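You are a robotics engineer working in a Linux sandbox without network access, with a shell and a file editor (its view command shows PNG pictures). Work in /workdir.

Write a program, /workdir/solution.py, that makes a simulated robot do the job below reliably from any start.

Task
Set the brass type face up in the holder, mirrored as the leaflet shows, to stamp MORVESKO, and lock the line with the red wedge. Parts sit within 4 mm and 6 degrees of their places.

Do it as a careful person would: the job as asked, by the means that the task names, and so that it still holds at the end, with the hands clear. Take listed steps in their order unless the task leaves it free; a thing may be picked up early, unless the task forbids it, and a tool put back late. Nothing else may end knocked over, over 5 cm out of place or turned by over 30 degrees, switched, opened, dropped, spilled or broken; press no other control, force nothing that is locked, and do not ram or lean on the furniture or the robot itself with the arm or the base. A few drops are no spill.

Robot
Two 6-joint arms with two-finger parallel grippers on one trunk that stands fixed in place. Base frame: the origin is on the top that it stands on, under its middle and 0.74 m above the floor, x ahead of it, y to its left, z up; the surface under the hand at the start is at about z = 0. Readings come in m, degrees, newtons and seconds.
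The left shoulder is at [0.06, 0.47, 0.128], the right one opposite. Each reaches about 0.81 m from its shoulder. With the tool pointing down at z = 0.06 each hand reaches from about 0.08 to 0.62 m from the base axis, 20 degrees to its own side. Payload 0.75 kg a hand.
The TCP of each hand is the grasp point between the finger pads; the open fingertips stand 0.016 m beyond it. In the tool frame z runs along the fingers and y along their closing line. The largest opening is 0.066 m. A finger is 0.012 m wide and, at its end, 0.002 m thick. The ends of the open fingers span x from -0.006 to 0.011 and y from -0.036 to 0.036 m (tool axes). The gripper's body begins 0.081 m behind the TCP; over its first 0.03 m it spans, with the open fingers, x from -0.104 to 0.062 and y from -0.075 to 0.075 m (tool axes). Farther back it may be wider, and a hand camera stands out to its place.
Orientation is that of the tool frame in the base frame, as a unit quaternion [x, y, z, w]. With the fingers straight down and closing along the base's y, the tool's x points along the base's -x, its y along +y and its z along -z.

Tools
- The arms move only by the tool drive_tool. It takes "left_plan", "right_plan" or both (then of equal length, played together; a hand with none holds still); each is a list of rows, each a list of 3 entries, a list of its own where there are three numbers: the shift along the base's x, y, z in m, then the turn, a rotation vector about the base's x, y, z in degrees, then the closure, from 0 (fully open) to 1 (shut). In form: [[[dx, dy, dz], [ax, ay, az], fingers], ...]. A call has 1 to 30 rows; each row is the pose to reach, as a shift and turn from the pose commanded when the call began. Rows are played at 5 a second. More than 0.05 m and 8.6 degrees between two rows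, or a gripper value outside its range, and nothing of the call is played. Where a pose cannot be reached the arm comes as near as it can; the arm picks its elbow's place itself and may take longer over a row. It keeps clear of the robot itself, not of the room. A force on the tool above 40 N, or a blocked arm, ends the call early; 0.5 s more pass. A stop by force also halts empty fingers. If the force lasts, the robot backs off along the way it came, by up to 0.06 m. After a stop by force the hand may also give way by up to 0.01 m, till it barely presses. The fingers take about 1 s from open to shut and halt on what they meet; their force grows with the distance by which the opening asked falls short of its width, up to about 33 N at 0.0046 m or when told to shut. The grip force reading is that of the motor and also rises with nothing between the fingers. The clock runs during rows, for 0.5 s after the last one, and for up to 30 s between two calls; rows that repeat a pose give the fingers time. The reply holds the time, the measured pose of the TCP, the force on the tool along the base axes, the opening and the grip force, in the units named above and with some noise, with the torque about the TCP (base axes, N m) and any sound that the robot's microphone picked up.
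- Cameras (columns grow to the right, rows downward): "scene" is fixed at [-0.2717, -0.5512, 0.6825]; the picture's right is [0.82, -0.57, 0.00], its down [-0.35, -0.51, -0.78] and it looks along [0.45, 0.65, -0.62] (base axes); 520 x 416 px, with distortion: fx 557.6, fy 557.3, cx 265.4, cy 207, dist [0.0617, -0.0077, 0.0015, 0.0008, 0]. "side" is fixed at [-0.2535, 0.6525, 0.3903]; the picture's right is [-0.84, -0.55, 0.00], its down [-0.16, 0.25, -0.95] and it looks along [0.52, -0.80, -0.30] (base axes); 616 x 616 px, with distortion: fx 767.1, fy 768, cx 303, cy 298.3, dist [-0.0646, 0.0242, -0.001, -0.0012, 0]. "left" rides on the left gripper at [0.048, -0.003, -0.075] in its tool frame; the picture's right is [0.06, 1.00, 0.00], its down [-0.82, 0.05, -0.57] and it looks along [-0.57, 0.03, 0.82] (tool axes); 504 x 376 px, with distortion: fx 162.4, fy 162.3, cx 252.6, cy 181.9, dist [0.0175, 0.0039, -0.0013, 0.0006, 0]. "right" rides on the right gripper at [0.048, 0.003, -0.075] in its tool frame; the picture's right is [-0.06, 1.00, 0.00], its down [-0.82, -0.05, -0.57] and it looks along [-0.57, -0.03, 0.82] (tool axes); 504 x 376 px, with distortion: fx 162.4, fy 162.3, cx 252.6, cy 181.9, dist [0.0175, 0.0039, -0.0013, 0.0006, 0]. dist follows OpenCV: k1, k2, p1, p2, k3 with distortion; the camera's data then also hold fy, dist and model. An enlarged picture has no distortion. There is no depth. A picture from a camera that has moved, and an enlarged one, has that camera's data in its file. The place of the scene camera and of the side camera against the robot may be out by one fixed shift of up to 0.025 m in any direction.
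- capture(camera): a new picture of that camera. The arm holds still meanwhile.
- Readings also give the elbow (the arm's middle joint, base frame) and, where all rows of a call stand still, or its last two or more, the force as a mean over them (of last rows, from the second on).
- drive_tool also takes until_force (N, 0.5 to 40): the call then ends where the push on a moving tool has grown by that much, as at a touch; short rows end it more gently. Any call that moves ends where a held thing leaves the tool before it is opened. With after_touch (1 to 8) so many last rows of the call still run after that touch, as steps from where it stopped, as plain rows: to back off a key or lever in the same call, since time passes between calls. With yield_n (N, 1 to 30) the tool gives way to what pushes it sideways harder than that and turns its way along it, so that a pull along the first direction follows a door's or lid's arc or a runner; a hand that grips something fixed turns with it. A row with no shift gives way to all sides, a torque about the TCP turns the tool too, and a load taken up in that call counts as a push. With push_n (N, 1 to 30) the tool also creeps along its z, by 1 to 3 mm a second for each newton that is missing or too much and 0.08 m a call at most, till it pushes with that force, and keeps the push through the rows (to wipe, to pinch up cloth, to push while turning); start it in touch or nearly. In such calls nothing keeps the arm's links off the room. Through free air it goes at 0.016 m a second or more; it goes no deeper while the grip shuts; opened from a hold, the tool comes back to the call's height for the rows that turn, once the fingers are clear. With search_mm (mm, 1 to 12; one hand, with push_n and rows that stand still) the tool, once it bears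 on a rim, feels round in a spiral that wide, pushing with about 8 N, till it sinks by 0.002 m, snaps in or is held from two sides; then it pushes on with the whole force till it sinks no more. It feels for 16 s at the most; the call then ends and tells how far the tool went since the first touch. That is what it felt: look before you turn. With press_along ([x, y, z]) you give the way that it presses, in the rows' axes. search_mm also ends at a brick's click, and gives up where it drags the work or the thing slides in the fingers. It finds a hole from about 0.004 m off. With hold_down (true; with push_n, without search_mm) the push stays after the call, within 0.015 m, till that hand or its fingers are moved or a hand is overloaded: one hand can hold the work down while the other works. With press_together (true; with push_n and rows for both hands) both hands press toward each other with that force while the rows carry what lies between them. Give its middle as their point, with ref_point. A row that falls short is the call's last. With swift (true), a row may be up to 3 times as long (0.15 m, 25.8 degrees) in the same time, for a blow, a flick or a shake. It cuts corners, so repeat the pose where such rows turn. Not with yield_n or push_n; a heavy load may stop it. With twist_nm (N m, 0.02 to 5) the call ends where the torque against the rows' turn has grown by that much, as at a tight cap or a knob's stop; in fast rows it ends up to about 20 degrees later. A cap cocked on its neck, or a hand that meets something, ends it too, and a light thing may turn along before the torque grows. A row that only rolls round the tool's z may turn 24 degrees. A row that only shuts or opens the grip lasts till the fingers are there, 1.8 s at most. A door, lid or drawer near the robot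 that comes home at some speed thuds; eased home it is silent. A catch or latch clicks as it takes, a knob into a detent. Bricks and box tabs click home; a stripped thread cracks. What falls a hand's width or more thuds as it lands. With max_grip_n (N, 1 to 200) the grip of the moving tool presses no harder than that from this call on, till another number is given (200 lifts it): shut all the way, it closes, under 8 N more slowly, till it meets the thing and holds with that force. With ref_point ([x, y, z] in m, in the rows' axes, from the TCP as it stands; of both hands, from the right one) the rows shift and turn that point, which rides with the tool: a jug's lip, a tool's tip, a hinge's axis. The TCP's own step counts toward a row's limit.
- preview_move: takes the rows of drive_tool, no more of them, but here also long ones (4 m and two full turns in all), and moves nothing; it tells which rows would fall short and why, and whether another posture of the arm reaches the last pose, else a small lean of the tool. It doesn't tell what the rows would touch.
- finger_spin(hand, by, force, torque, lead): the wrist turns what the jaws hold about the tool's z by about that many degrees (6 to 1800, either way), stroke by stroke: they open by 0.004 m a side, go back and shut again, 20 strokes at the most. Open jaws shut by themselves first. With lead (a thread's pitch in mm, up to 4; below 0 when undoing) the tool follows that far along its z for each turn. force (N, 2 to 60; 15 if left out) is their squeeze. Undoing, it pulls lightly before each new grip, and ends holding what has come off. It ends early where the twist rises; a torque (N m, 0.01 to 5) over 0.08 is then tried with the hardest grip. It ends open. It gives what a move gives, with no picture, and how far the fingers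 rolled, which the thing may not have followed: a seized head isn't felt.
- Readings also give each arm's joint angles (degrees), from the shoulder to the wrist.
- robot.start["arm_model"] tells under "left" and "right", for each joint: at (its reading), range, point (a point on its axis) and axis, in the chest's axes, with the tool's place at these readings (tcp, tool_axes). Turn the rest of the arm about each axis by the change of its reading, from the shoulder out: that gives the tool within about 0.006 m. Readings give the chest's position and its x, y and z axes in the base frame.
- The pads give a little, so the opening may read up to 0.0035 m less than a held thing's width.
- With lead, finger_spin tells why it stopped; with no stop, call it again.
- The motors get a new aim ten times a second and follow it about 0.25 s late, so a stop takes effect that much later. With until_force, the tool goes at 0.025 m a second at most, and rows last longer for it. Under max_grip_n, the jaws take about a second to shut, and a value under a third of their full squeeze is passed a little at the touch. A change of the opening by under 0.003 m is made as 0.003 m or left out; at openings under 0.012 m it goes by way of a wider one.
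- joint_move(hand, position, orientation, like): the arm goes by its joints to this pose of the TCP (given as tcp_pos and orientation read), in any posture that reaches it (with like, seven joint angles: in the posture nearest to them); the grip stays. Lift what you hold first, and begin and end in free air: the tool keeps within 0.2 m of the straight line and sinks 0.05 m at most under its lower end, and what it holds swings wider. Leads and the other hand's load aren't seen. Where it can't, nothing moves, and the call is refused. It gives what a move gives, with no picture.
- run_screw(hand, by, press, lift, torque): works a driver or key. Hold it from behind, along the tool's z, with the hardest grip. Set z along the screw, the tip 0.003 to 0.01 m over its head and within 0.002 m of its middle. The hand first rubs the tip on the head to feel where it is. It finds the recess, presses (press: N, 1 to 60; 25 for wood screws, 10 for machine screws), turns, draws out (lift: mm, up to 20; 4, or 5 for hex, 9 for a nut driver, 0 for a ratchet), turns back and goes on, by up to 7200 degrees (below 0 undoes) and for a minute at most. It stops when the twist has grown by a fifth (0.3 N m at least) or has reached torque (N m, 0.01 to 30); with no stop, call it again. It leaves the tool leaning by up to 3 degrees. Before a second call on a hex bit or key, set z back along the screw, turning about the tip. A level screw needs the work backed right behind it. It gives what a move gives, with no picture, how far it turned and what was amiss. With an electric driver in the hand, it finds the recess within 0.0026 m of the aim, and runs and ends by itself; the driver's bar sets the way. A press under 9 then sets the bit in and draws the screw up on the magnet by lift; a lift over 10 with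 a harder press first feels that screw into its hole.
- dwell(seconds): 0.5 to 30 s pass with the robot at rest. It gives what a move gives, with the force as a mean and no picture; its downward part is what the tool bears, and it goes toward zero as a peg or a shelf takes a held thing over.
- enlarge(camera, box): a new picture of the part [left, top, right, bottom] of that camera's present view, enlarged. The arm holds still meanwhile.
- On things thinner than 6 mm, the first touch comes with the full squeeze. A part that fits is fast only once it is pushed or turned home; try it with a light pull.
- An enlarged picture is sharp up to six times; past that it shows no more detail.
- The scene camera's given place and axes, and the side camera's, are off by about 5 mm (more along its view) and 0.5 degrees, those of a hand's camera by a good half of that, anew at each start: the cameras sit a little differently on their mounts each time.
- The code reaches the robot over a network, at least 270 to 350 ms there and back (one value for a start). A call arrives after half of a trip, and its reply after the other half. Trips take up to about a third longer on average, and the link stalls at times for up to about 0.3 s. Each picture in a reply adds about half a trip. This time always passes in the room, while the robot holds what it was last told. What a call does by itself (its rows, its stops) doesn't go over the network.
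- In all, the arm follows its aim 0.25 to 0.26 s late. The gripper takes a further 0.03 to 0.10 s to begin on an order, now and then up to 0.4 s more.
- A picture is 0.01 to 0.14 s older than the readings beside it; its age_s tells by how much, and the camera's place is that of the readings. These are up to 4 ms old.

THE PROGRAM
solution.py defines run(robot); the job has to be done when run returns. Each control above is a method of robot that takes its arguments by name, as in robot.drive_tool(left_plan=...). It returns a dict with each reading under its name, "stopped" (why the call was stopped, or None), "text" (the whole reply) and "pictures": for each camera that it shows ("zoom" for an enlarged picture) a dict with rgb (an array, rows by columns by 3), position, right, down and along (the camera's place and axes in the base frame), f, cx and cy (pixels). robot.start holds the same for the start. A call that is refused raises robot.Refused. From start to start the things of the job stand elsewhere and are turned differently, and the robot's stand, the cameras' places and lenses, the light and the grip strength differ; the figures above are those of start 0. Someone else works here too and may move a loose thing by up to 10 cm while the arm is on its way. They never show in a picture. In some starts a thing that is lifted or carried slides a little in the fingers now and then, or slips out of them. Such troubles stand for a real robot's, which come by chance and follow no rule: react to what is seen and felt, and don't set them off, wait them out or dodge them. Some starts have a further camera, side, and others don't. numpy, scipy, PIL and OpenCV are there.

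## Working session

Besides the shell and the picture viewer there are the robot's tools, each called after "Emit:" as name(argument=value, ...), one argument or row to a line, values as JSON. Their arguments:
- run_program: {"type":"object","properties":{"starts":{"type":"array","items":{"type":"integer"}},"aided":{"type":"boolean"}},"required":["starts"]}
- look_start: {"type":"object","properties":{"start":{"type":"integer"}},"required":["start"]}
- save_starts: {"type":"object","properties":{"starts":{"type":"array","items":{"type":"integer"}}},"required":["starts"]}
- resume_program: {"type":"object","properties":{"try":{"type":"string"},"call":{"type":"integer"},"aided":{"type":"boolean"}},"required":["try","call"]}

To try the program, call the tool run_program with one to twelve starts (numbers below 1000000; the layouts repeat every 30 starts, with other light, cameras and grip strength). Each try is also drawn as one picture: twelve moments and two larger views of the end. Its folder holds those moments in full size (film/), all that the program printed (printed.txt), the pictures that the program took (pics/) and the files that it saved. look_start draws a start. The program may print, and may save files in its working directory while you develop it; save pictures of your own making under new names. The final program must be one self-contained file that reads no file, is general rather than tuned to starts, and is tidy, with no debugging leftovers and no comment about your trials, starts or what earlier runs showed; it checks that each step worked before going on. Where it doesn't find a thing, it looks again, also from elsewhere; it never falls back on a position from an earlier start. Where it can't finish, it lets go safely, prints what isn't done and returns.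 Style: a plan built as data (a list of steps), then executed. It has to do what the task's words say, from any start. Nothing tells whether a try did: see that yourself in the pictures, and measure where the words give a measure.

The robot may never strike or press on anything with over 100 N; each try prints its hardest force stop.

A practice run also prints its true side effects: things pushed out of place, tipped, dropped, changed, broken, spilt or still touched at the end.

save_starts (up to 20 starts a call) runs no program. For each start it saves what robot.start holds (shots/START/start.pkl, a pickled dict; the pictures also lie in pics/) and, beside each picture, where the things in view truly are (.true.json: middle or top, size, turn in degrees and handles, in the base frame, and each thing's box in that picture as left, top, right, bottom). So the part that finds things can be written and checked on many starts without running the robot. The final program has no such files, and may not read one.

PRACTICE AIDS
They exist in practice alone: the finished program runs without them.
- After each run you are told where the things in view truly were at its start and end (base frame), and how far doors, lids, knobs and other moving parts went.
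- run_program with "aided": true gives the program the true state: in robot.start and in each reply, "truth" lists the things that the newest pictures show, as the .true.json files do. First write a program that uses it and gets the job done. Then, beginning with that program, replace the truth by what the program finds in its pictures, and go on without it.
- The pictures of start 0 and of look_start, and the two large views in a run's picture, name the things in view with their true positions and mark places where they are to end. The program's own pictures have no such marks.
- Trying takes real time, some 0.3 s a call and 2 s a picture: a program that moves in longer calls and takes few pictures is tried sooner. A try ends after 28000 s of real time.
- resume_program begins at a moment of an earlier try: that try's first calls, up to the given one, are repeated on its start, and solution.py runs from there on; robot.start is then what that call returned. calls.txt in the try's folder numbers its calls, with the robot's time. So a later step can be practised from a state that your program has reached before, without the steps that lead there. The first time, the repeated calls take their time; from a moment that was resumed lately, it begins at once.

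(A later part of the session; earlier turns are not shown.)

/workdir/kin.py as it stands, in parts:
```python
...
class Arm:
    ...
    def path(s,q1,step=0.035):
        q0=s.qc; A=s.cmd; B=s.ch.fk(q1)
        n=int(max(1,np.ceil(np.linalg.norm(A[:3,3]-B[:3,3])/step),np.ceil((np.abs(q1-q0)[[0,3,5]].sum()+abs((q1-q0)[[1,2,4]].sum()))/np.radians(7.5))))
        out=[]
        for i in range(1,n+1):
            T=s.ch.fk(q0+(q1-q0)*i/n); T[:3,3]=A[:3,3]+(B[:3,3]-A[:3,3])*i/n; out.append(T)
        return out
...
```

Emit:
run_program(
  starts=[90,91,92,93,94,95,96,97,98,99,130,109],
)

```text
start 90: the program ran to its end; ended at 839 s after 536 calls; force stops 0; side effects: none; picture: runs/033_start90/film.png
truly, at the start (base frame, m): brass type middle [0.13, 0.158, 0.024], turned -168.0 degrees; brass type middle [0.118, 0.222, 0.024], turned -148.0 degrees; brass type middle [0.251, -0.158, 0.024], turned 71.0 degrees; brass type middle [0.197, -0.167, 0.024], turned -105.0 degrees; brass type middle [0.284, -0.102, 0.024], turned 30.0 degrees; brass type middle [0.283, -0.25, 0.024], turned 174.0 degrees; brass type middle [0.312, 0.183, 0.024], turned -36.0 degrees; brass type middle [0.318, -0.107, 0.024], turned -153.0 degrees; locking wedge middle [0.231, -0.296, 0.022], turned -128.0 degrees; foil type leaflet middle [0.494, 0.076, 0.133], turned -89.0 degrees; spare type middle [0.168, -0.118, 0.024], turned -90.0 degrees; foil type board middle [0.226, 0.022, 0.01], turned -90.0 degrees; foil type holder middle [0.224, 0.022, 0.024], turned -90.0 degrees; spare type middle [0.238, 0.266, 0.024], turned -90.0 degrees; spare type middle [0.168, 0.214, 0.024], turned -90.0 degrees
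truly, at the end (base frame, m): brass type middle [0.171, -0.044, 0.036], turned -90.0 degrees; brass type middle [0.171, 0.066, 0.036], turned -90.0 degrees; brass type middle [0.171, -0.009, 0.036], turned -90.0 degrees; brass type middle [0.171, 0.006, 0.036], turned -90.0 degrees; brass type middle [0.171, 0.021, 0.036], turned -90.0 degrees; brass type middle [0.171, 0.035, 0.036], turned -90.0 degrees; brass type middle [0.171, 0.049, 0.036], turned -90.0 degrees; brass type middle [0.171, -0.025, 0.036], turned -90.0 degrees; locking wedge middle [0.171, 0.085, 0.034], turned 90.0 degrees; spare type middle [0.238, 0.266, 0.024], turned -90.0 degrees; spare type middle [0.168, 0.214, 0.024], turned -90.0 degrees; waxed thread cone middle [0.566, -0.558, 0.064], turned 40.0 degrees; beeswax tin middle [0.556, 0.582, 0.025], turned -75.0 degrees; spare type middle [0.168, -0.118, 0.024], turned -90.0 degrees
Done: move the arms aside
Done: survey the bench
Done: sight the fingertips
Done: read the types
Done: set the M
Done: set the O
Done: set the R
Done: set the V
Done: set the E
Done: set the S
Done: set the K
Done: set the O
Done: put in the wedge
Done: push the wedge home
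Done: check the spare types
Done: inspect the line
Done: take the hands clear

start 91: the program ran to its end; ended at 957 s after 638 calls; force stops 0; side effects: none; picture: runs/033_start91/film.png
truly, at the start (base frame, m): brass type middle [0.082, 0.105, 0.009], turned 103.0 degrees; brass type middle [0.242, 0.275, 0.024], turned -74.0 degrees; brass type middle [0.266, -0.235, 0.024], turned -26.0 degrees; brass type middle [0.131, -0.324, 0.024], turned -106.0 degrees; brass type middle [0.303, 0.099, 0.024], turned 133.0 degrees; brass type middle [0.234, -0.34, 0.024], turned -19.0 degrees; brass type middle [0.324, 0.037, 0.024], turned 35.0 degrees; brass type middle [0.271, -0.145, 0.024], turned -73.0 degrees; locking wedge middle [0.144, -0.216, 0.022], turned -39.0 degrees; foil type leaflet middle [0.473, -0.055, 0.133], turned -88.0 degrees; spare type middle [0.168, -0.168, 0.024], turned -90.0 degrees; spare type middle [0.238, 0.216, 0.024], turned -90.0 degrees; spare type middle [0.168, 0.164, 0.024], turned -90.0 degrees; foil type board middle [0.226, -0.028, 0.01], turned -90.0 degrees; foil type holder middle [0.224, -0.028, 0.024], turned -90.0 degrees
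truly, at the end (base frame, m): brass type middle [0.171, -0.094, 0.036], turned -90.0 degrees; brass type middle [0.171, 0.015, 0.036], turned -90.0 degrees; brass type middle [0.171, -0.06, 0.036], turned -90.0 degrees; brass type middle [0.171, -0.044, 0.036], turned -90.0 degrees; brass type middle [0.171, -0.029, 0.036], turned -90.0 degrees; brass type middle [0.171, -0.016, 0.036], turned -90.0 degrees; brass type middle [0.171, -0.001, 0.036], turned -90.0 degrees; brass type middle [0.171, -0.076, 0.036], turned -90.0 degrees; locking wedge middle [0.171, 0.034, 0.034], turned -90.0 degrees; spare type middle [0.238, 0.216, 0.024], turned -90.0 degrees; beeswax tin middle [0.556, 0.532, 0.025], turned -75.0 degrees; spare type middle [0.168, 0.164, 0.024], turned -90.0 degrees; spare type middle [0.168, -0.168, 0.024], turned -90.0 degrees; waxed thread cone middle [0.566, -0.608, 0.064], turned 40.0 degrees
Done: move the arms aside
Done: survey the bench
Done: sight the fingertips
Done: read the types
Done: set the M
Done: set the O
Trouble: stopped in row 4 (right hand): the held thing left the tool; the commanded pose is now the measured one
Done: set the R
Done: set the V
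Done: set the E
Done: set the S
Done: set the K
Done: set the O
Done: put in the wedge
Done: push the wedge home
Done: check the spare types
Done: inspect the line
Done: take the hands clear

start 92: the program ran to its end; ended at 857 s after 580 calls; force stops 0; side effects: none; picture: runs/033_start92/film.png
truly, at the start (base frame, m): brass type middle [0.234, 0.275, 0.024], turned -46.0 degrees; brass type middle [0.368, 0.218, 0.024], turned 65.0 degrees; brass type middle [0.386, 0.078, 0.024], turned -98.0 degrees; brass type middle [0.13, -0.167, 0.009], turned -80.0 degrees; brass type middle [0.368, 0.143, 0.024], turned -139.0 degrees; brass type middle [0.285, -0.316, 0.024], turned -111.0 degrees; brass type middle [0.381, -0.047, 0.024], turned -112.0 degrees; brass type middle [0.37, -0.17, 0.024], turned -141.0 degrees; locking wedge middle [0.312, -0.358, 0.022], turned -97.0 degrees; spare type middle [0.288, 0.216, 0.024], turned -90.0 degrees; spare type middle [0.218, 0.164, 0.024], turned -90.0 degrees; spare type middle [0.218, -0.168, 0.024], turned -90.0 degrees; foil type leaflet middle [0.554, 0.055, 0.133], turned -88.0 degrees; foil type holder middle [0.274, -0.028, 0.024], turned -90.0 degrees; foil type board middle [0.276, -0.028, 0.01], turned -90.0 degrees
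truly, at the end (base frame, m): brass type middle [0.221, -0.094, 0.036], turned -90.0 degrees; brass type middle [0.221, 0.016, 0.036], turned -90.0 degrees; brass type middle [0.221, -0.059, 0.036], turned -90.0 degrees; brass type middle [0.221, -0.044, 0.036], turned -90.0 degrees; brass type middle [0.221, -0.029, 0.036], turned -90.0 degrees; brass type middle [0.221, -0.015, 0.036], turned -90.0 degrees; brass type middle [0.221, -0.001, 0.036], turned -90.0 degrees; brass type middle [0.221, -0.075, 0.036], turned -90.0 degrees; locking wedge middle [0.221, 0.036, 0.034], turned -90.0 degrees; spare type middle [0.288, 0.216, 0.024], turned -90.0 degrees; spare type middle [0.218, 0.164, 0.024], turned -90.0 degrees; spare type middle [0.218, -0.168, 0.024], turned -90.0 degrees; beeswax tin middle [0.606, 0.532, 0.025], turned -75.0 degrees; waxed thread cone middle [0.616, -0.608, 0.064], turned 40.0 degrees
Done: move the arms aside
Done: survey the bench
Done: sight the fingertips
Done: read the types
Done: set the M
Done: set the O
Done: set the R
Done: set the V
Done: set the E
Done: set the S
Done: set the K
Done: set the O
Done: put in the wedge
Done: push the wedge home
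Done: check the spare types
Done: inspect the line
Done: take the hands clear

start 93: the program ran to its end; ended at 867 s after 579 calls; force stops 0; side effects: none; picture: runs/033_start93/film.png
truly, at the start (base frame, m): brass type middle [0.279, 0.142, 0.024], turned 146.0 degrees; brass type middle [0.218, 0.242, 0.024], turned -45.0 degrees; brass type middle [0.427, -0.017, 0.024], turned -39.0 degrees; brass type middle [0.329, -0.229, 0.024], turned -112.0 degrees; brass type middle [0.333, 0.18, 0.024], turned -105.0 degrees; brass type middle [0.208, -0.083, 0.024], turned -111.0 degrees; brass type middle [0.375, 0.197, 0.024], turned 88.0 degrees; brass type middle [0.373, -0.184, 0.024], turned -13.0 degrees; locking wedge middle [0.236, -0.295, 0.022], turned 61.0 degrees; spare type middle [0.268, 0.214, 0.024], turned -90.0 degrees; spare type middle [0.268, -0.118, 0.024], turned -90.0 degrees; spare type middle [0.338, 0.266, 0.024], turned -90.0 degrees; foil type holder middle [0.324, 0.022, 0.024], turned -90.0 degrees; foil type board middle [0.326, 0.022, 0.01], turned -90.0 degrees; foil type leaflet middle [0.587, 0.095, 0.133], turned -90.0 degrees
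truly, at the end (base frame, m): brass type middle [0.271, -0.043, 0.036], turned -90.0 degrees; brass type middle [0.272, 0.066, 0.036], turned -90.0 degrees; brass type middle [0.272, -0.009, 0.036], turned -90.0 degrees; brass type middle [0.271, 0.006, 0.036], turned -90.0 degrees; brass type middle [0.272, 0.021, 0.036], turned -90.0 degrees; brass type middle [0.271, 0.035, 0.036], turned -90.0 degrees; brass type middle [0.272, 0.049, 0.036], turned -90.0 degrees; brass type middle [0.271, -0.025, 0.036], turned -90.0 degrees; locking wedge middle [0.272, 0.085, 0.034], turned 90.0 degrees; spare type middle [0.338, 0.266, 0.024], turned -90.0 degrees; spare type middle [0.268, 0.214, 0.024], turned -90.0 degrees; spare type middle [0.268, -0.118, 0.024], turned -90.0 degrees; waxed thread cone middle [0.666, -0.558, 0.064], turned 40.0 degrees
Done: move the arms aside
Done: survey the bench
Done: sight the fingertips
Done: read the types
Done: set the M
Done: set the O
Done: set the R
Done: set the V
Done: set the E
Done: set the S
Trouble: stopped in row 4 (left hand): the held thing left the tool; the commanded pose is now the measured one
Done: set the K
Done: set the O
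Done: put in the wedge
Done: push the wedge home
Done: check the spare types
Done: inspect the line
Done: take the hands clear

start 94: the program ran to its end; ended at 708 s after 480 calls; force stops 0; side effects: none; picture: runs/033_start94/film.png
truly, at the start (base frame, m): brass type middle [0.211, 0.257, 0.024], turned -175.0 degrees; brass type middle [0.356, 0.232, 0.024], turned 177.0 degrees; brass type middle [0.366, 0.113, 0.024], turned 130.0 degrees; brass type middle [0.246, -0.227, 0.024], turned -109.0 degrees; brass type middle [0.377, -0.054, 0.024], turned 131.0 degrees; brass type middle [0.353, -0.331, 0.024], turned 158.0 degrees; brass type middle [0.383, 0.021, 0.024], turned -79.0 degrees; brass type middle [0.279, -0.149, 0.024], turned -112.0 degrees; locking wedge middle [0.248, -0.287, 0.022], turned -151.0 degrees; spare type middle [0.288, 0.216, 0.024], turned -90.0 degrees; spare type middle [0.218, 0.164, 0.024], turned -90.0 degrees; spare type middle [0.218, -0.168, 0.024], turned -90.0 degrees; foil type holder middle [0.274, -0.028, 0.024], turned -90.0 degrees; foil type board middle [0.276, -0.028, 0.01], turned -90.0 degrees; foil type leaflet middle [0.538, -0.13, 0.133], turned -88.0 degrees
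truly, at the end (base frame, m): brass type middle [0.221, -0.093, 0.036], turned -90.0 degrees; brass type middle [0.222, 0.016, 0.036], turned -90.0 degrees; brass type middle [0.222, -0.059, 0.036], turned -90.0 degrees; brass type middle [0.221, -0.044, 0.036], turned -90.0 degrees; brass type middle [0.221, -0.029, 0.036], turned -90.0 degrees; brass type middle [0.221, -0.015, 0.036], turned -90.0 degrees; brass type middle [0.222, 0.0, 0.036], turned -90.0 degrees; brass type middle [0.222, -0.075, 0.036], turned -90.0 degrees; locking wedge middle [0.221, 0.035, 0.034], turned 90.0 degrees; spare type middle [0.288, 0.216, 0.024], turned -90.0 degrees; spare type middle [0.218, -0.168, 0.024], turned -90.0 degrees; spare type middle [0.218, 0.164, 0.024], turned -90.0 degrees; beeswax tin middle [0.606, 0.532, 0.025], turned -75.0 degrees; waxed thread cone middle [0.616, -0.608, 0.064], turned 40.0 degrees; foil type leaflet middle [0.538, -0.13, 0.133], turned -88.0 degrees
Done: move the arms aside
Done: survey the bench
Done: sight the fingertips
Done: read the types
Done: set the M
Done: set the O
Done: set the R
Done: set the V
Done: set the E
Done: set the S
Done: set the K
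Done: set the O
Done: put in the wedge
Done: push the wedge home
Done: check the spare types
Done: inspect the line
Done: take the hands clear

start 95: the program ran to its end; ended at 764 s after 492 calls; force stops 0; side effects: none; picture: runs/033_start95/film.png
truly, at the start (base frame, m): brass type middle [0.384, 0.202, 0.024], turned -122.0 degrees; brass type middle [0.248, 0.224, 0.024], turned -123.0 degrees; brass type middle [0.427, -0.141, 0.024], turned 3.0 degrees; brass type middle [0.232, -0.362, 0.024], turned 101.0 degrees; brass type middle [0.422, 0.016, 0.024], turned -116.0 degrees; brass type middle [0.391, -0.352, 0.024], turned 143.0 degrees; brass type middle [0.412, 0.073, 0.024], turned -17.0 degrees; brass type middle [0.382, -0.257, 0.024], turned -37.0 degrees; locking wedge middle [0.4, -0.314, 0.022], turned -158.0 degrees; spare type middle [0.338, 0.166, 0.024], turned -90.0 degrees; spare type middle [0.268, 0.114, 0.024], turned -90.0 degrees; spare type middle [0.268, -0.218, 0.024], turned -90.0 degrees; foil type holder middle [0.324, -0.078, 0.024], turned -90.0 degrees; foil type board middle [0.326, -0.078, 0.01], turned -90.0 degrees; foil type leaflet middle [0.579, -0.023, 0.133], turned -92.0 degrees
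truly, at the end (base frame, m): brass type middle [0.271, -0.143, 0.036], turned -90.0 degrees; brass type middle [0.271, -0.034, 0.036], turned -90.0 degrees; brass type middle [0.271, -0.109, 0.036], turned -90.0 degrees; brass type middle [0.271, -0.093, 0.036], turned -90.0 degrees; brass type middle [0.271, -0.079, 0.036], turned -90.0 degrees; brass type middle [0.272, -0.065, 0.036], turned -90.0 degrees; brass type middle [0.272, -0.05, 0.036], turned -90.0 degrees; brass type middle [0.271, -0.125, 0.036], turned -90.0 degrees; locking wedge middle [0.272, -0.014, 0.034], turned 90.0 degrees; spare type middle [0.268, -0.218, 0.024], turned -90.0 degrees; spare type middle [0.338, 0.166, 0.024], turned -90.0 degrees; spare type middle [0.268, 0.114, 0.024], turned -90.0 degrees; beeswax tin middle [0.656, 0.482, 0.025], turned -75.0 degrees; foil type holder middle [0.324, -0.078, 0.024], turned -90.0 degrees; foil type board middle [0.326, -0.078, 0.01], turned -90.0 degrees
Done: move the arms aside
Done: survey the bench
Done: sight the fingertips
Done: read the types
Done: set the M
Done: set the O
Done: set the R
Done: set the V
Done: set the E
Done: set the S
Done: set the K
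Done: set the O
Done: put in the wedge
Done: push the wedge home
Done: check the spare types
Done: inspect the line
Done: take the hands clear

start 96: the program ran to its end; ended at 740 s after 487 calls; force stops 0; side effects: none; picture: runs/033_start96/film.png
truly, at the start (base frame, m): brass type middle [0.239, 0.292, 0.024], turned 7.0 degrees; brass type middle [0.199, 0.267, 0.024], turned -19.0 degrees; brass type middle [0.352, -0.178, 0.024], turned 142.0 degrees; brass type middle [0.263, -0.354, 0.024], turned -91.0 degrees; brass type middle [0.387, -0.005, 0.024], turned -87.0 degrees; brass type middle [0.185, -0.206, 0.024], turned 39.0 degrees; brass type middle [0.361, 0.108, 0.024], turned -165.0 degrees; brass type middle [0.386, -0.086, 0.024], turned 50.0 degrees; locking wedge middle [0.232, -0.203, 0.022], turned 127.0 degrees; spare type middle [0.288, 0.216, 0.024], turned -90.0 degrees; spare type middle [0.218, 0.164, 0.024], turned -90.0 degrees; spare type middle [0.218, -0.168, 0.024], turned -90.0 degrees; foil type leaflet middle [0.52, -0.109, 0.133], turned -92.0 degrees; foil type holder middle [0.274, -0.028, 0.024], turned -90.0 degrees; foil type board middle [0.276, -0.028, 0.01], turned -90.0 degrees
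truly, at the end (base frame, m): brass type middle [0.222, -0.093, 0.036], turned -90.0 degrees; brass type middle [0.222, 0.016, 0.036], turned -90.0 degrees; brass type middle [0.221, -0.059, 0.036], turned -90.0 degrees; brass type middle [0.221, -0.043, 0.036], turned -90.0 degrees; brass type middle [0.221, -0.029, 0.036], turned -90.0 degrees; brass type middle [0.221, -0.015, 0.036], turned -90.0 degrees; brass type middle [0.222, 0.0, 0.036], turned -90.0 degrees; brass type middle [0.222, -0.075, 0.036], turned -90.0 degrees; locking wedge middle [0.222, 0.035, 0.034], turned 90.0 degrees; spare type middle [0.288, 0.216, 0.024], turned -90.0 degrees; spare type middle [0.218, 0.164, 0.024], turned -90.0 degrees; spare type middle [0.218, -0.168, 0.024], turned -90.0 degrees; beeswax tin middle [0.606, 0.532, 0.025], turned -75.0 degrees; waxed thread cone middle [0.616, -0.608, 0.064], turned 40.0 degrees; foil type leaflet middle [0.52, -0.109, 0.133], turned -92.0 degrees
Done: move the arms aside
Done: survey the bench
Done: sight the fingertips
Done: read the types
Done: set the M
Done: set the O
Done: set the R
Trouble: the V is not where it was
Done: set the V
Done: set the E
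Done: set the S
Done: set the K
Done: set the O
Done: put in the wedge
Done: push the wedge home
Done: check the spare types
Done: inspect the line
Done: take the hands clear

start 97: the program ran to its end; ended at 1269 s after 782 calls; force stops 0; side effects: none; picture: runs/033_start97/film.png
truly, at the start (base frame, m): brass type middle [0.176, 0.169, 0.01], turned 173.0 degrees; brass type middle [0.371, 0.26, 0.024], turned 38.0 degrees; brass type middle [0.421, -0.201, 0.024], turned -94.0 degrees; brass type middle [0.374, -0.279, 0.024], turned -180.0 degrees; brass type middle [0.373, 0.136, 0.024], turned 51.0 degrees; brass type middle [0.25, -0.367, 0.024], turned -85.0 degrees; brass type middle [0.429, 0.106, 0.024], turned 36.0 degrees; brass type middle [0.317, -0.2, 0.024], turned -70.0 degrees; locking wedge middle [0.192, -0.189, 0.009], turned 90.0 degrees; spare type middle [0.268, -0.168, 0.024], turned -90.0 degrees; foil type holder middle [0.324, -0.028, 0.024], turned -90.0 degrees; foil type board middle [0.326, -0.028, 0.01], turned -90.0 degrees; spare type middle [0.268, 0.164, 0.024], turned -90.0 degrees; spare type middle [0.338, 0.216, 0.024], turned -90.0 degrees; foil type leaflet middle [0.6, -0.032, 0.133], turned -92.0 degrees
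truly, at the end (base frame, m): brass type middle [0.271, -0.093, 0.036], turned -90.0 degrees; brass type middle [0.272, 0.016, 0.036], turned -90.0 degrees; brass type middle [0.272, -0.059, 0.036], turned -90.0 degrees; brass type middle [0.272, -0.044, 0.036], turned -90.0 degrees; brass type middle [0.271, -0.029, 0.036], turned -90.0 degrees; brass type middle [0.271, -0.015, 0.036], turned -90.0 degrees; brass type middle [0.272, 0.0, 0.036], turned -90.0 degrees; brass type middle [0.271, -0.075, 0.036], turned -90.0 degrees; locking wedge middle [0.272, 0.035, 0.034], turned 90.0 degrees; spare type middle [0.338, 0.216, 0.024], turned -90.0 degrees; spare type middle [0.268, 0.164, 0.024], turned -90.0 degrees; spare type middle [0.268, -0.168, 0.024], turned -90.0 degrees; beeswax tin middle [0.656, 0.532, 0.025], turned -75.0 degrees
Done: move the arms aside
Done: survey the bench
Done: sight the fingertips
Done: read the types
Done: set the M
Done: set the O
Trouble: the R is not where it was
Done: set the R
Trouble: stopped in row 5 (right hand): the held thing left the tool; the commanded pose is now the measured one
Done: set the V
Done: set the E
Trouble: stopped in row 4 (right hand): the held thing left the tool; the commanded pose is now the measured one
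Done: set the S
Done: set the K
Done: set the O
Done: put in the wedge
Done: push the wedge home
Done: check the spare types
Done: inspect the line
Done: take the hands clear

start 98: the program ran to its end; ended at 988 s after 631 calls; force stops 0; side effects: none; picture: runs/033_start98/film.png
truly, at the start (base frame, m): brass type middle [0.273, 0.147, 0.024], turned 109.0 degrees; brass type middle [0.181, 0.115, 0.009], turned -90.0 degrees; brass type middle [0.318, 0.153, 0.024], turned 120.0 degrees; brass type middle [0.281, -0.302, 0.024], turned -23.0 degrees; brass type middle [0.429, 0.072, 0.024], turned 86.0 degrees; brass type middle [0.213, -0.17, 0.024], turned 94.0 degrees; brass type middle [0.398, 0.137, 0.024], turned 134.0 degrees; brass type middle [0.43, -0.129, 0.024], turned 65.0 degrees; locking wedge middle [0.335, -0.317, 0.022], turned 81.0 degrees; spare type middle [0.268, -0.118, 0.024], turned -90.0 degrees; spare type middle [0.268, 0.214, 0.024], turned -90.0 degrees; foil type holder middle [0.324, 0.022, 0.024], turned -90.0 degrees; spare type middle [0.338, 0.266, 0.024], turned -90.0 degrees; foil type board middle [0.326, 0.022, 0.01], turned -90.0 degrees; foil type leaflet middle [0.591, -0.034, 0.133], turned -94.0 degrees
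truly, at the end (base frame, m): brass type middle [0.272, -0.044, 0.036], turned -90.0 degrees; brass type middle [0.272, 0.065, 0.036], turned -90.0 degrees; brass type middle [0.272, -0.01, 0.036], turned -90.0 degrees; brass type middle [0.271, 0.006, 0.036], turned -90.0 degrees; brass type middle [0.271, 0.021, 0.036], turned -90.0 degrees; brass type middle [0.271, 0.034, 0.036], turned -90.0 degrees; brass type middle [0.272, 0.049, 0.036], turned -90.0 degrees; brass type middle [0.271, -0.026, 0.036], turned -90.0 degrees; locking wedge middle [0.272, 0.084, 0.034], turned 90.0 degrees; spare type middle [0.338, 0.266, 0.024], turned -90.0 degrees; spare type middle [0.268, 0.214, 0.024], turned -90.0 degrees; spare type middle [0.268, -0.118, 0.024], turned -90.0 degrees; waxed thread cone middle [0.666, -0.558, 0.064], turned 40.0 degrees
Done: move the arms aside
Done: survey the bench
Done: sight the fingertips
Done: read the types
Done: set the M
Done: set the O
Done: set the R
Done: set the V
Done: set the E
Done: set the S
Trouble: the K is not where it was
Done: set the K
Done: set the O
Done: put in the wedge
Done: push the wedge home
Done: check the spare types
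Done: inspect the line
Done: take the hands clear

start 99: the program ran to its end; ended at 732 s after 460 calls; force stops 0; side effects: none; picture: runs/033_start99/film.png
truly, at the start (base frame, m): brass type middle [0.246, 0.245, 0.024], turned 36.0 degrees; brass type middle [0.233, -0.209, 0.024], turned 88.0 degrees; brass type middle [0.437, -0.219, 0.024], turned 47.0 degrees; brass type middle [0.212, -0.331, 0.024], turned 117.0 degrees; brass type middle [0.418, -0.062, 0.024], turned -12.0 degrees; brass type middle [0.374, -0.365, 0.024], turned 146.0 degrees; brass type middle [0.412, 0.082, 0.024], turned 119.0 degrees; brass type middle [0.317, -0.241, 0.024], turned -95.0 degrees; locking wedge middle [0.416, -0.383, 0.022], turned 151.0 degrees; spare type middle [0.338, 0.166, 0.024], turned -90.0 degrees; spare type middle [0.268, 0.114, 0.024], turned -90.0 degrees; foil type holder middle [0.324, -0.078, 0.024], turned -90.0 degrees; foil type board middle [0.326, -0.078, 0.01], turned -90.0 degrees; spare type middle [0.268, -0.218, 0.024], turned -90.0 degrees; foil type leaflet middle [0.603, -0.139, 0.133], turned -86.0 degrees
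truly, at the end (base frame, m): brass type middle [0.271, -0.143, 0.036], turned -90.0 degrees; brass type middle [0.271, -0.033, 0.036], turned -90.0 degrees; brass type middle [0.271, -0.109, 0.036], turned -90.0 degrees; brass type middle [0.271, -0.093, 0.036], turned -90.0 degrees; brass type middle [0.271, -0.078, 0.036], turned -90.0 degrees; brass type middle [0.271, -0.065, 0.036], turned -90.0 degrees; brass type middle [0.271, -0.05, 0.036], turned -90.0 degrees; brass type middle [0.271, -0.125, 0.036], turned -90.0 degrees; locking wedge middle [0.271, -0.014, 0.034], turned -90.0 degrees; spare type middle [0.268, -0.218, 0.024], turned -90.0 degrees; spare type middle [0.338, 0.166, 0.024], turned -90.0 degrees; spare type middle [0.268, 0.114, 0.024], turned -90.0 degrees; foil type holder middle [0.324, -0.078, 0.024], turned -90.0 degrees; foil type board middle [0.326, -0.078, 0.01], turned -90.0 degrees; beeswax tin middle [0.656, 0.482, 0.025], turned -75.0 degrees
Done: move the arms aside
Done: survey the bench
Done: sight the fingertips
Done: read the types
Done: set the M
Done: set the O
Done: set the R
Done: set the V
Done: set the E
Done: set the S
Done: set the K
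Done: set the O
Done: put in the wedge
Done: push the wedge home
Done: check the spare types
Done: inspect the line
Done: take the hands clear

start 130: the program ran to its end; ended at 992 s after 644 calls; force stops 0; side effects: none; picture: runs/033_start130/film.png
truly, at the start (base frame, m): brass type middle [0.184, 0.113, 0.01], turned -116.0 degrees; brass type middle [0.261, 0.26, 0.024], turned -96.0 degrees; brass type middle [0.385, -0.261, 0.024], turned 158.0 degrees; brass type middle [0.418, -0.314, 0.024], turned -83.0 degrees; brass type middle [0.359, 0.044, 0.024], turned -102.0 degrees; brass type middle [0.357, -0.343, 0.024], turned -143.0 degrees; brass type middle [0.421, -0.121, 0.024], turned 128.0 degrees; brass type middle [0.357, -0.207, 0.024], turned 61.0 degrees; locking wedge middle [0.412, -0.382, 0.022], turned 74.0 degrees; spare type middle [0.268, 0.114, 0.024], turned -90.0 degrees; spare type middle [0.338, 0.166, 0.024], turned -90.0 degrees; foil type holder middle [0.324, -0.078, 0.024], turned -90.0 degrees; foil type board middle [0.326, -0.078, 0.01], turned -90.0 degrees; spare type middle [0.268, -0.218, 0.024], turned -90.0 degrees; foil type leaflet middle [0.574, -0.111, 0.133], turned -87.0 degrees
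truly, at the end (base frame, m): brass type middle [0.271, -0.143, 0.036], turned -90.0 degrees; brass type middle [0.272, -0.033, 0.036], turned -90.0 degrees; brass type middle [0.271, -0.109, 0.036], turned -90.0 degrees; brass type middle [0.271, -0.093, 0.036], turned -90.0 degrees; brass type middle [0.271, -0.078, 0.036], turned -90.0 degrees; brass type middle [0.271, -0.065, 0.036], turned -90.0 degrees; brass type middle [0.271, -0.05, 0.036], turned -90.0 degrees; brass type middle [0.271, -0.125, 0.036], turned -90.0 degrees; locking wedge middle [0.272, -0.013, 0.034], turned 90.0 degrees; spare type middle [0.268, -0.218, 0.024], turned -90.0 degrees; spare type middle [0.338, 0.166, 0.024], turned -90.0 degrees; spare type middle [0.268, 0.114, 0.024], turned -90.0 degrees; foil type holder middle [0.324, -0.078, 0.024], turned -90.0 degrees; foil type board middle [0.326, -0.078, 0.01], turned -90.0 degrees; beeswax tin middle [0.656, 0.482, 0.025], turned -75.0 degrees
Done: move the arms aside
Done: survey the bench
Done: sight the fingertips
Done: read the types
Done: set the M
Done: set the O
Done: set the R
Trouble: stopped in row 8 (right hand): the held thing left the tool; the commanded pose is now the measured one
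Done: set the V
Done: set the E
Done: set the S
Done: set the K
Done: set the O
Done: put in the wedge
Done: push the wedge home
Done: check the spare types
Done: inspect the line
Done: take the hands clear

start 109: the program ran to its end; ended at 1058 s after 688 calls; force stops 0; side effects: none; picture: runs/033_start109/film.png
truly, at the start (base frame, m): brass type middle [0.336, 0.215, 0.024], turned 15.0 degrees; brass type middle [0.218, 0.273, 0.024], turned -94.0 degrees; brass type middle [0.384, -0.153, 0.024], turned 90.0 degrees; brass type middle [0.16, -0.207, 0.024], turned 92.0 degrees; brass type middle [0.377, 0.124, 0.024], turned -24.0 degrees; brass type middle [0.215, -0.39, 0.009], turned 173.0 degrees; brass type middle [0.383, 0.012, 0.024], turned 107.0 degrees; brass type middle [0.28, 0.087, 0.024], turned -125.0 degrees; locking wedge middle [0.351, -0.254, 0.022], turned 25.0 degrees; spare type middle [0.288, 0.216, 0.024], turned -90.0 degrees; spare type middle [0.218, 0.164, 0.024], turned -90.0 degrees; spare type middle [0.218, -0.168, 0.024], turned -90.0 degrees; foil type holder middle [0.274, -0.028, 0.024], turned -90.0 degrees; foil type board middle [0.276, -0.028, 0.01], turned -90.0 degrees; foil type leaflet middle [0.545, -0.032, 0.133], turned -85.0 degrees
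truly, at the end (base frame, m): brass type middle [0.222, -0.094, 0.036], turned -90.0 degrees; brass type middle [0.221, 0.016, 0.036], turned -90.0 degrees; brass type middle [0.221, -0.059, 0.036], turned -90.0 degrees; brass type middle [0.221, -0.044, 0.036], turned -90.0 degrees; brass type middle [0.222, -0.029, 0.036], turned -90.0 degrees; brass type middle [0.222, -0.015, 0.036], turned -90.0 degrees; brass type middle [0.221, -0.001, 0.036], turned -90.0 degrees; brass type middle [0.222, -0.075, 0.036], turned -90.0 degrees; locking wedge middle [0.221, 0.036, 0.034], turned -90.0 degrees; spare type middle [0.288, 0.216, 0.024], turned -90.0 degrees; spare type middle [0.218, -0.168, 0.024], turned -90.0 degrees; spare type middle [0.218, 0.164, 0.024], turned -90.0 degrees; beeswax tin middle [0.606, 0.532, 0.025], turned -75.0 degrees; waxed thread cone middle [0.616, -0.608, 0.064], turned 40.0 degrees
Done: move the arms aside
Done: survey the bench
Done: sight the fingertips
Done: read the types
Done: set the M
Done: set the O
Done: set the R
Done: set the V
Done: set the E
Trouble: the S can't be found
Done: set the S
Done: set the K
Done: set the O
Done: put in the wedge
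Done: push the wedge home
Done: check the spare types
Done: inspect the line
Done: take the hands clear
```

```bash
cd /workdir && md5sum solution.py runs/033_start109/solution.py && ls runs/033_start109/pics | sort -n | tail -8 && python - <<'E'
import glob,os,cv2,numpy as np
rows=[]
for s in (109,97):
    fs=sorted(glob.glob(f'runs/033_start{s}/pics/*_zoom.png'),key=lambda x:int(os.path.basename(x).split('_')[0]))[-3:]
    rows.append(np.hstack([cv2.resize(cv2.imread(f),(440,330)) for f in fs]))
cv2.imwrite('tmp/final_check.png',np.vstack(rows))
E
grep -h Trouble runs/033_*/printed.txt | sed 's/stopped in row [0-9]* ([a-z]* hand): //' | sort | uniq -c
```

```text
8a13ffd79c22ec46d5970a1d91c7c3e1  solution.py
8a13ffd79c22ec46d5970a1d91c7c3e1  runs/033_start109/solution.py
737_right.json
737_right.png
738_zoom.json
738_zoom.png
741_right.json
741_right.png
742_zoom.json
742_zoom.png
      1 Trouble: the K is not where it was
      1 Trouble: the R is not where it was
      1 Trouble: the S can't be found
      1 Trouble: the V is not where it was
      5 Trouble: the held thing left the tool; the commanded pose is now the measured one
```

View /workdir/runs/033_start109/film.png

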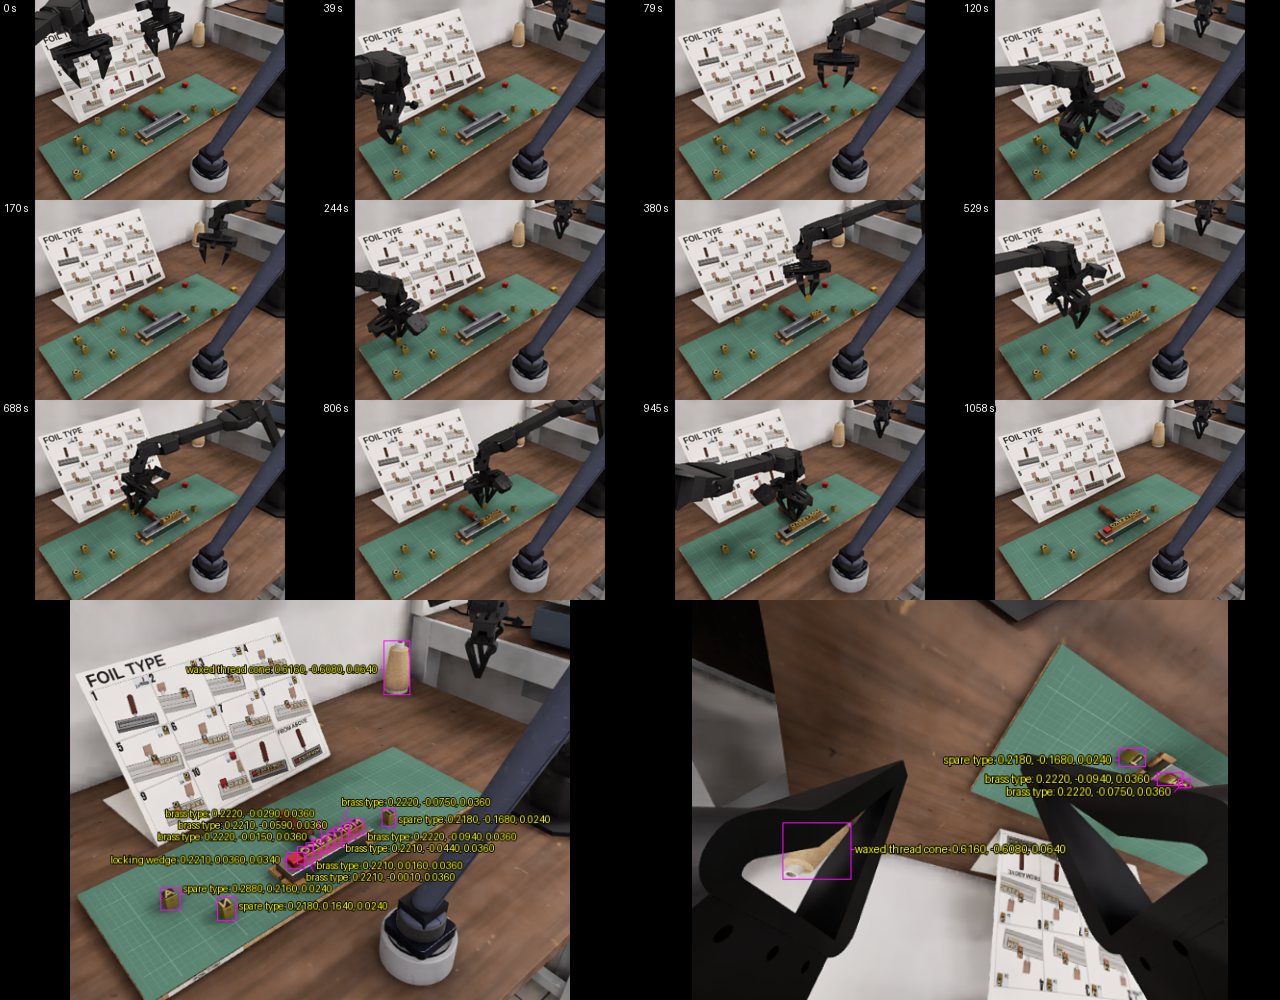

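View /workdir/tmp/final_check.png

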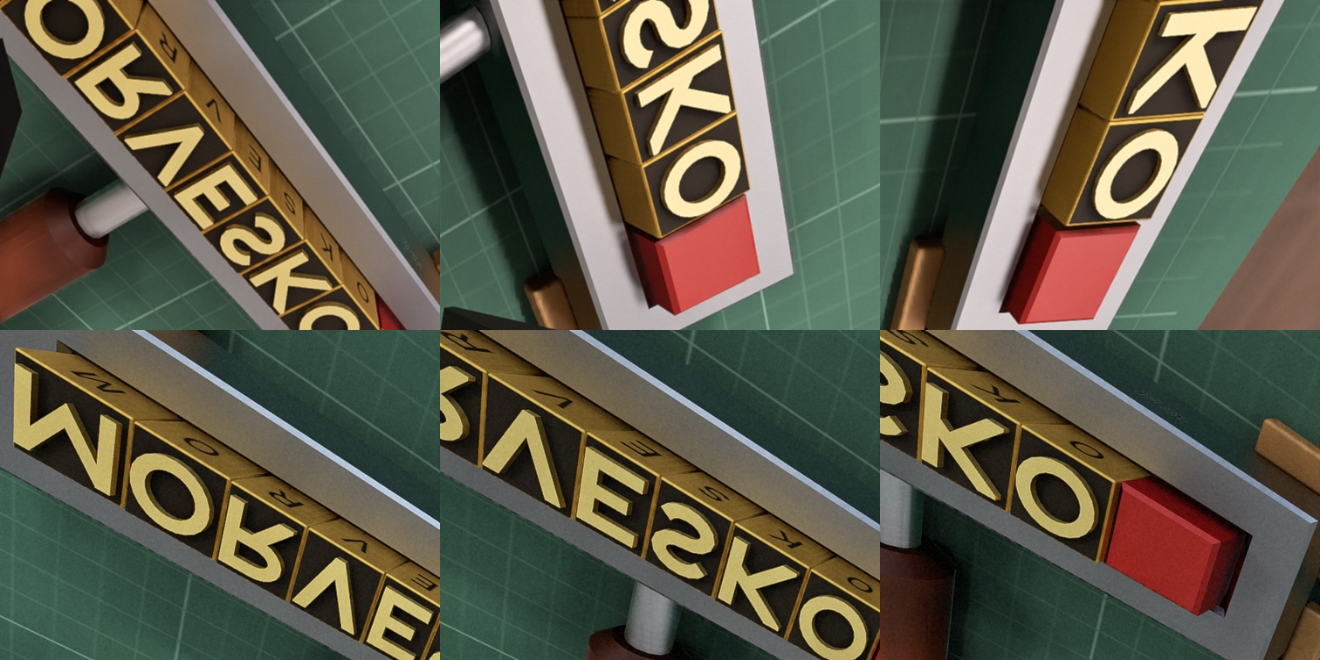

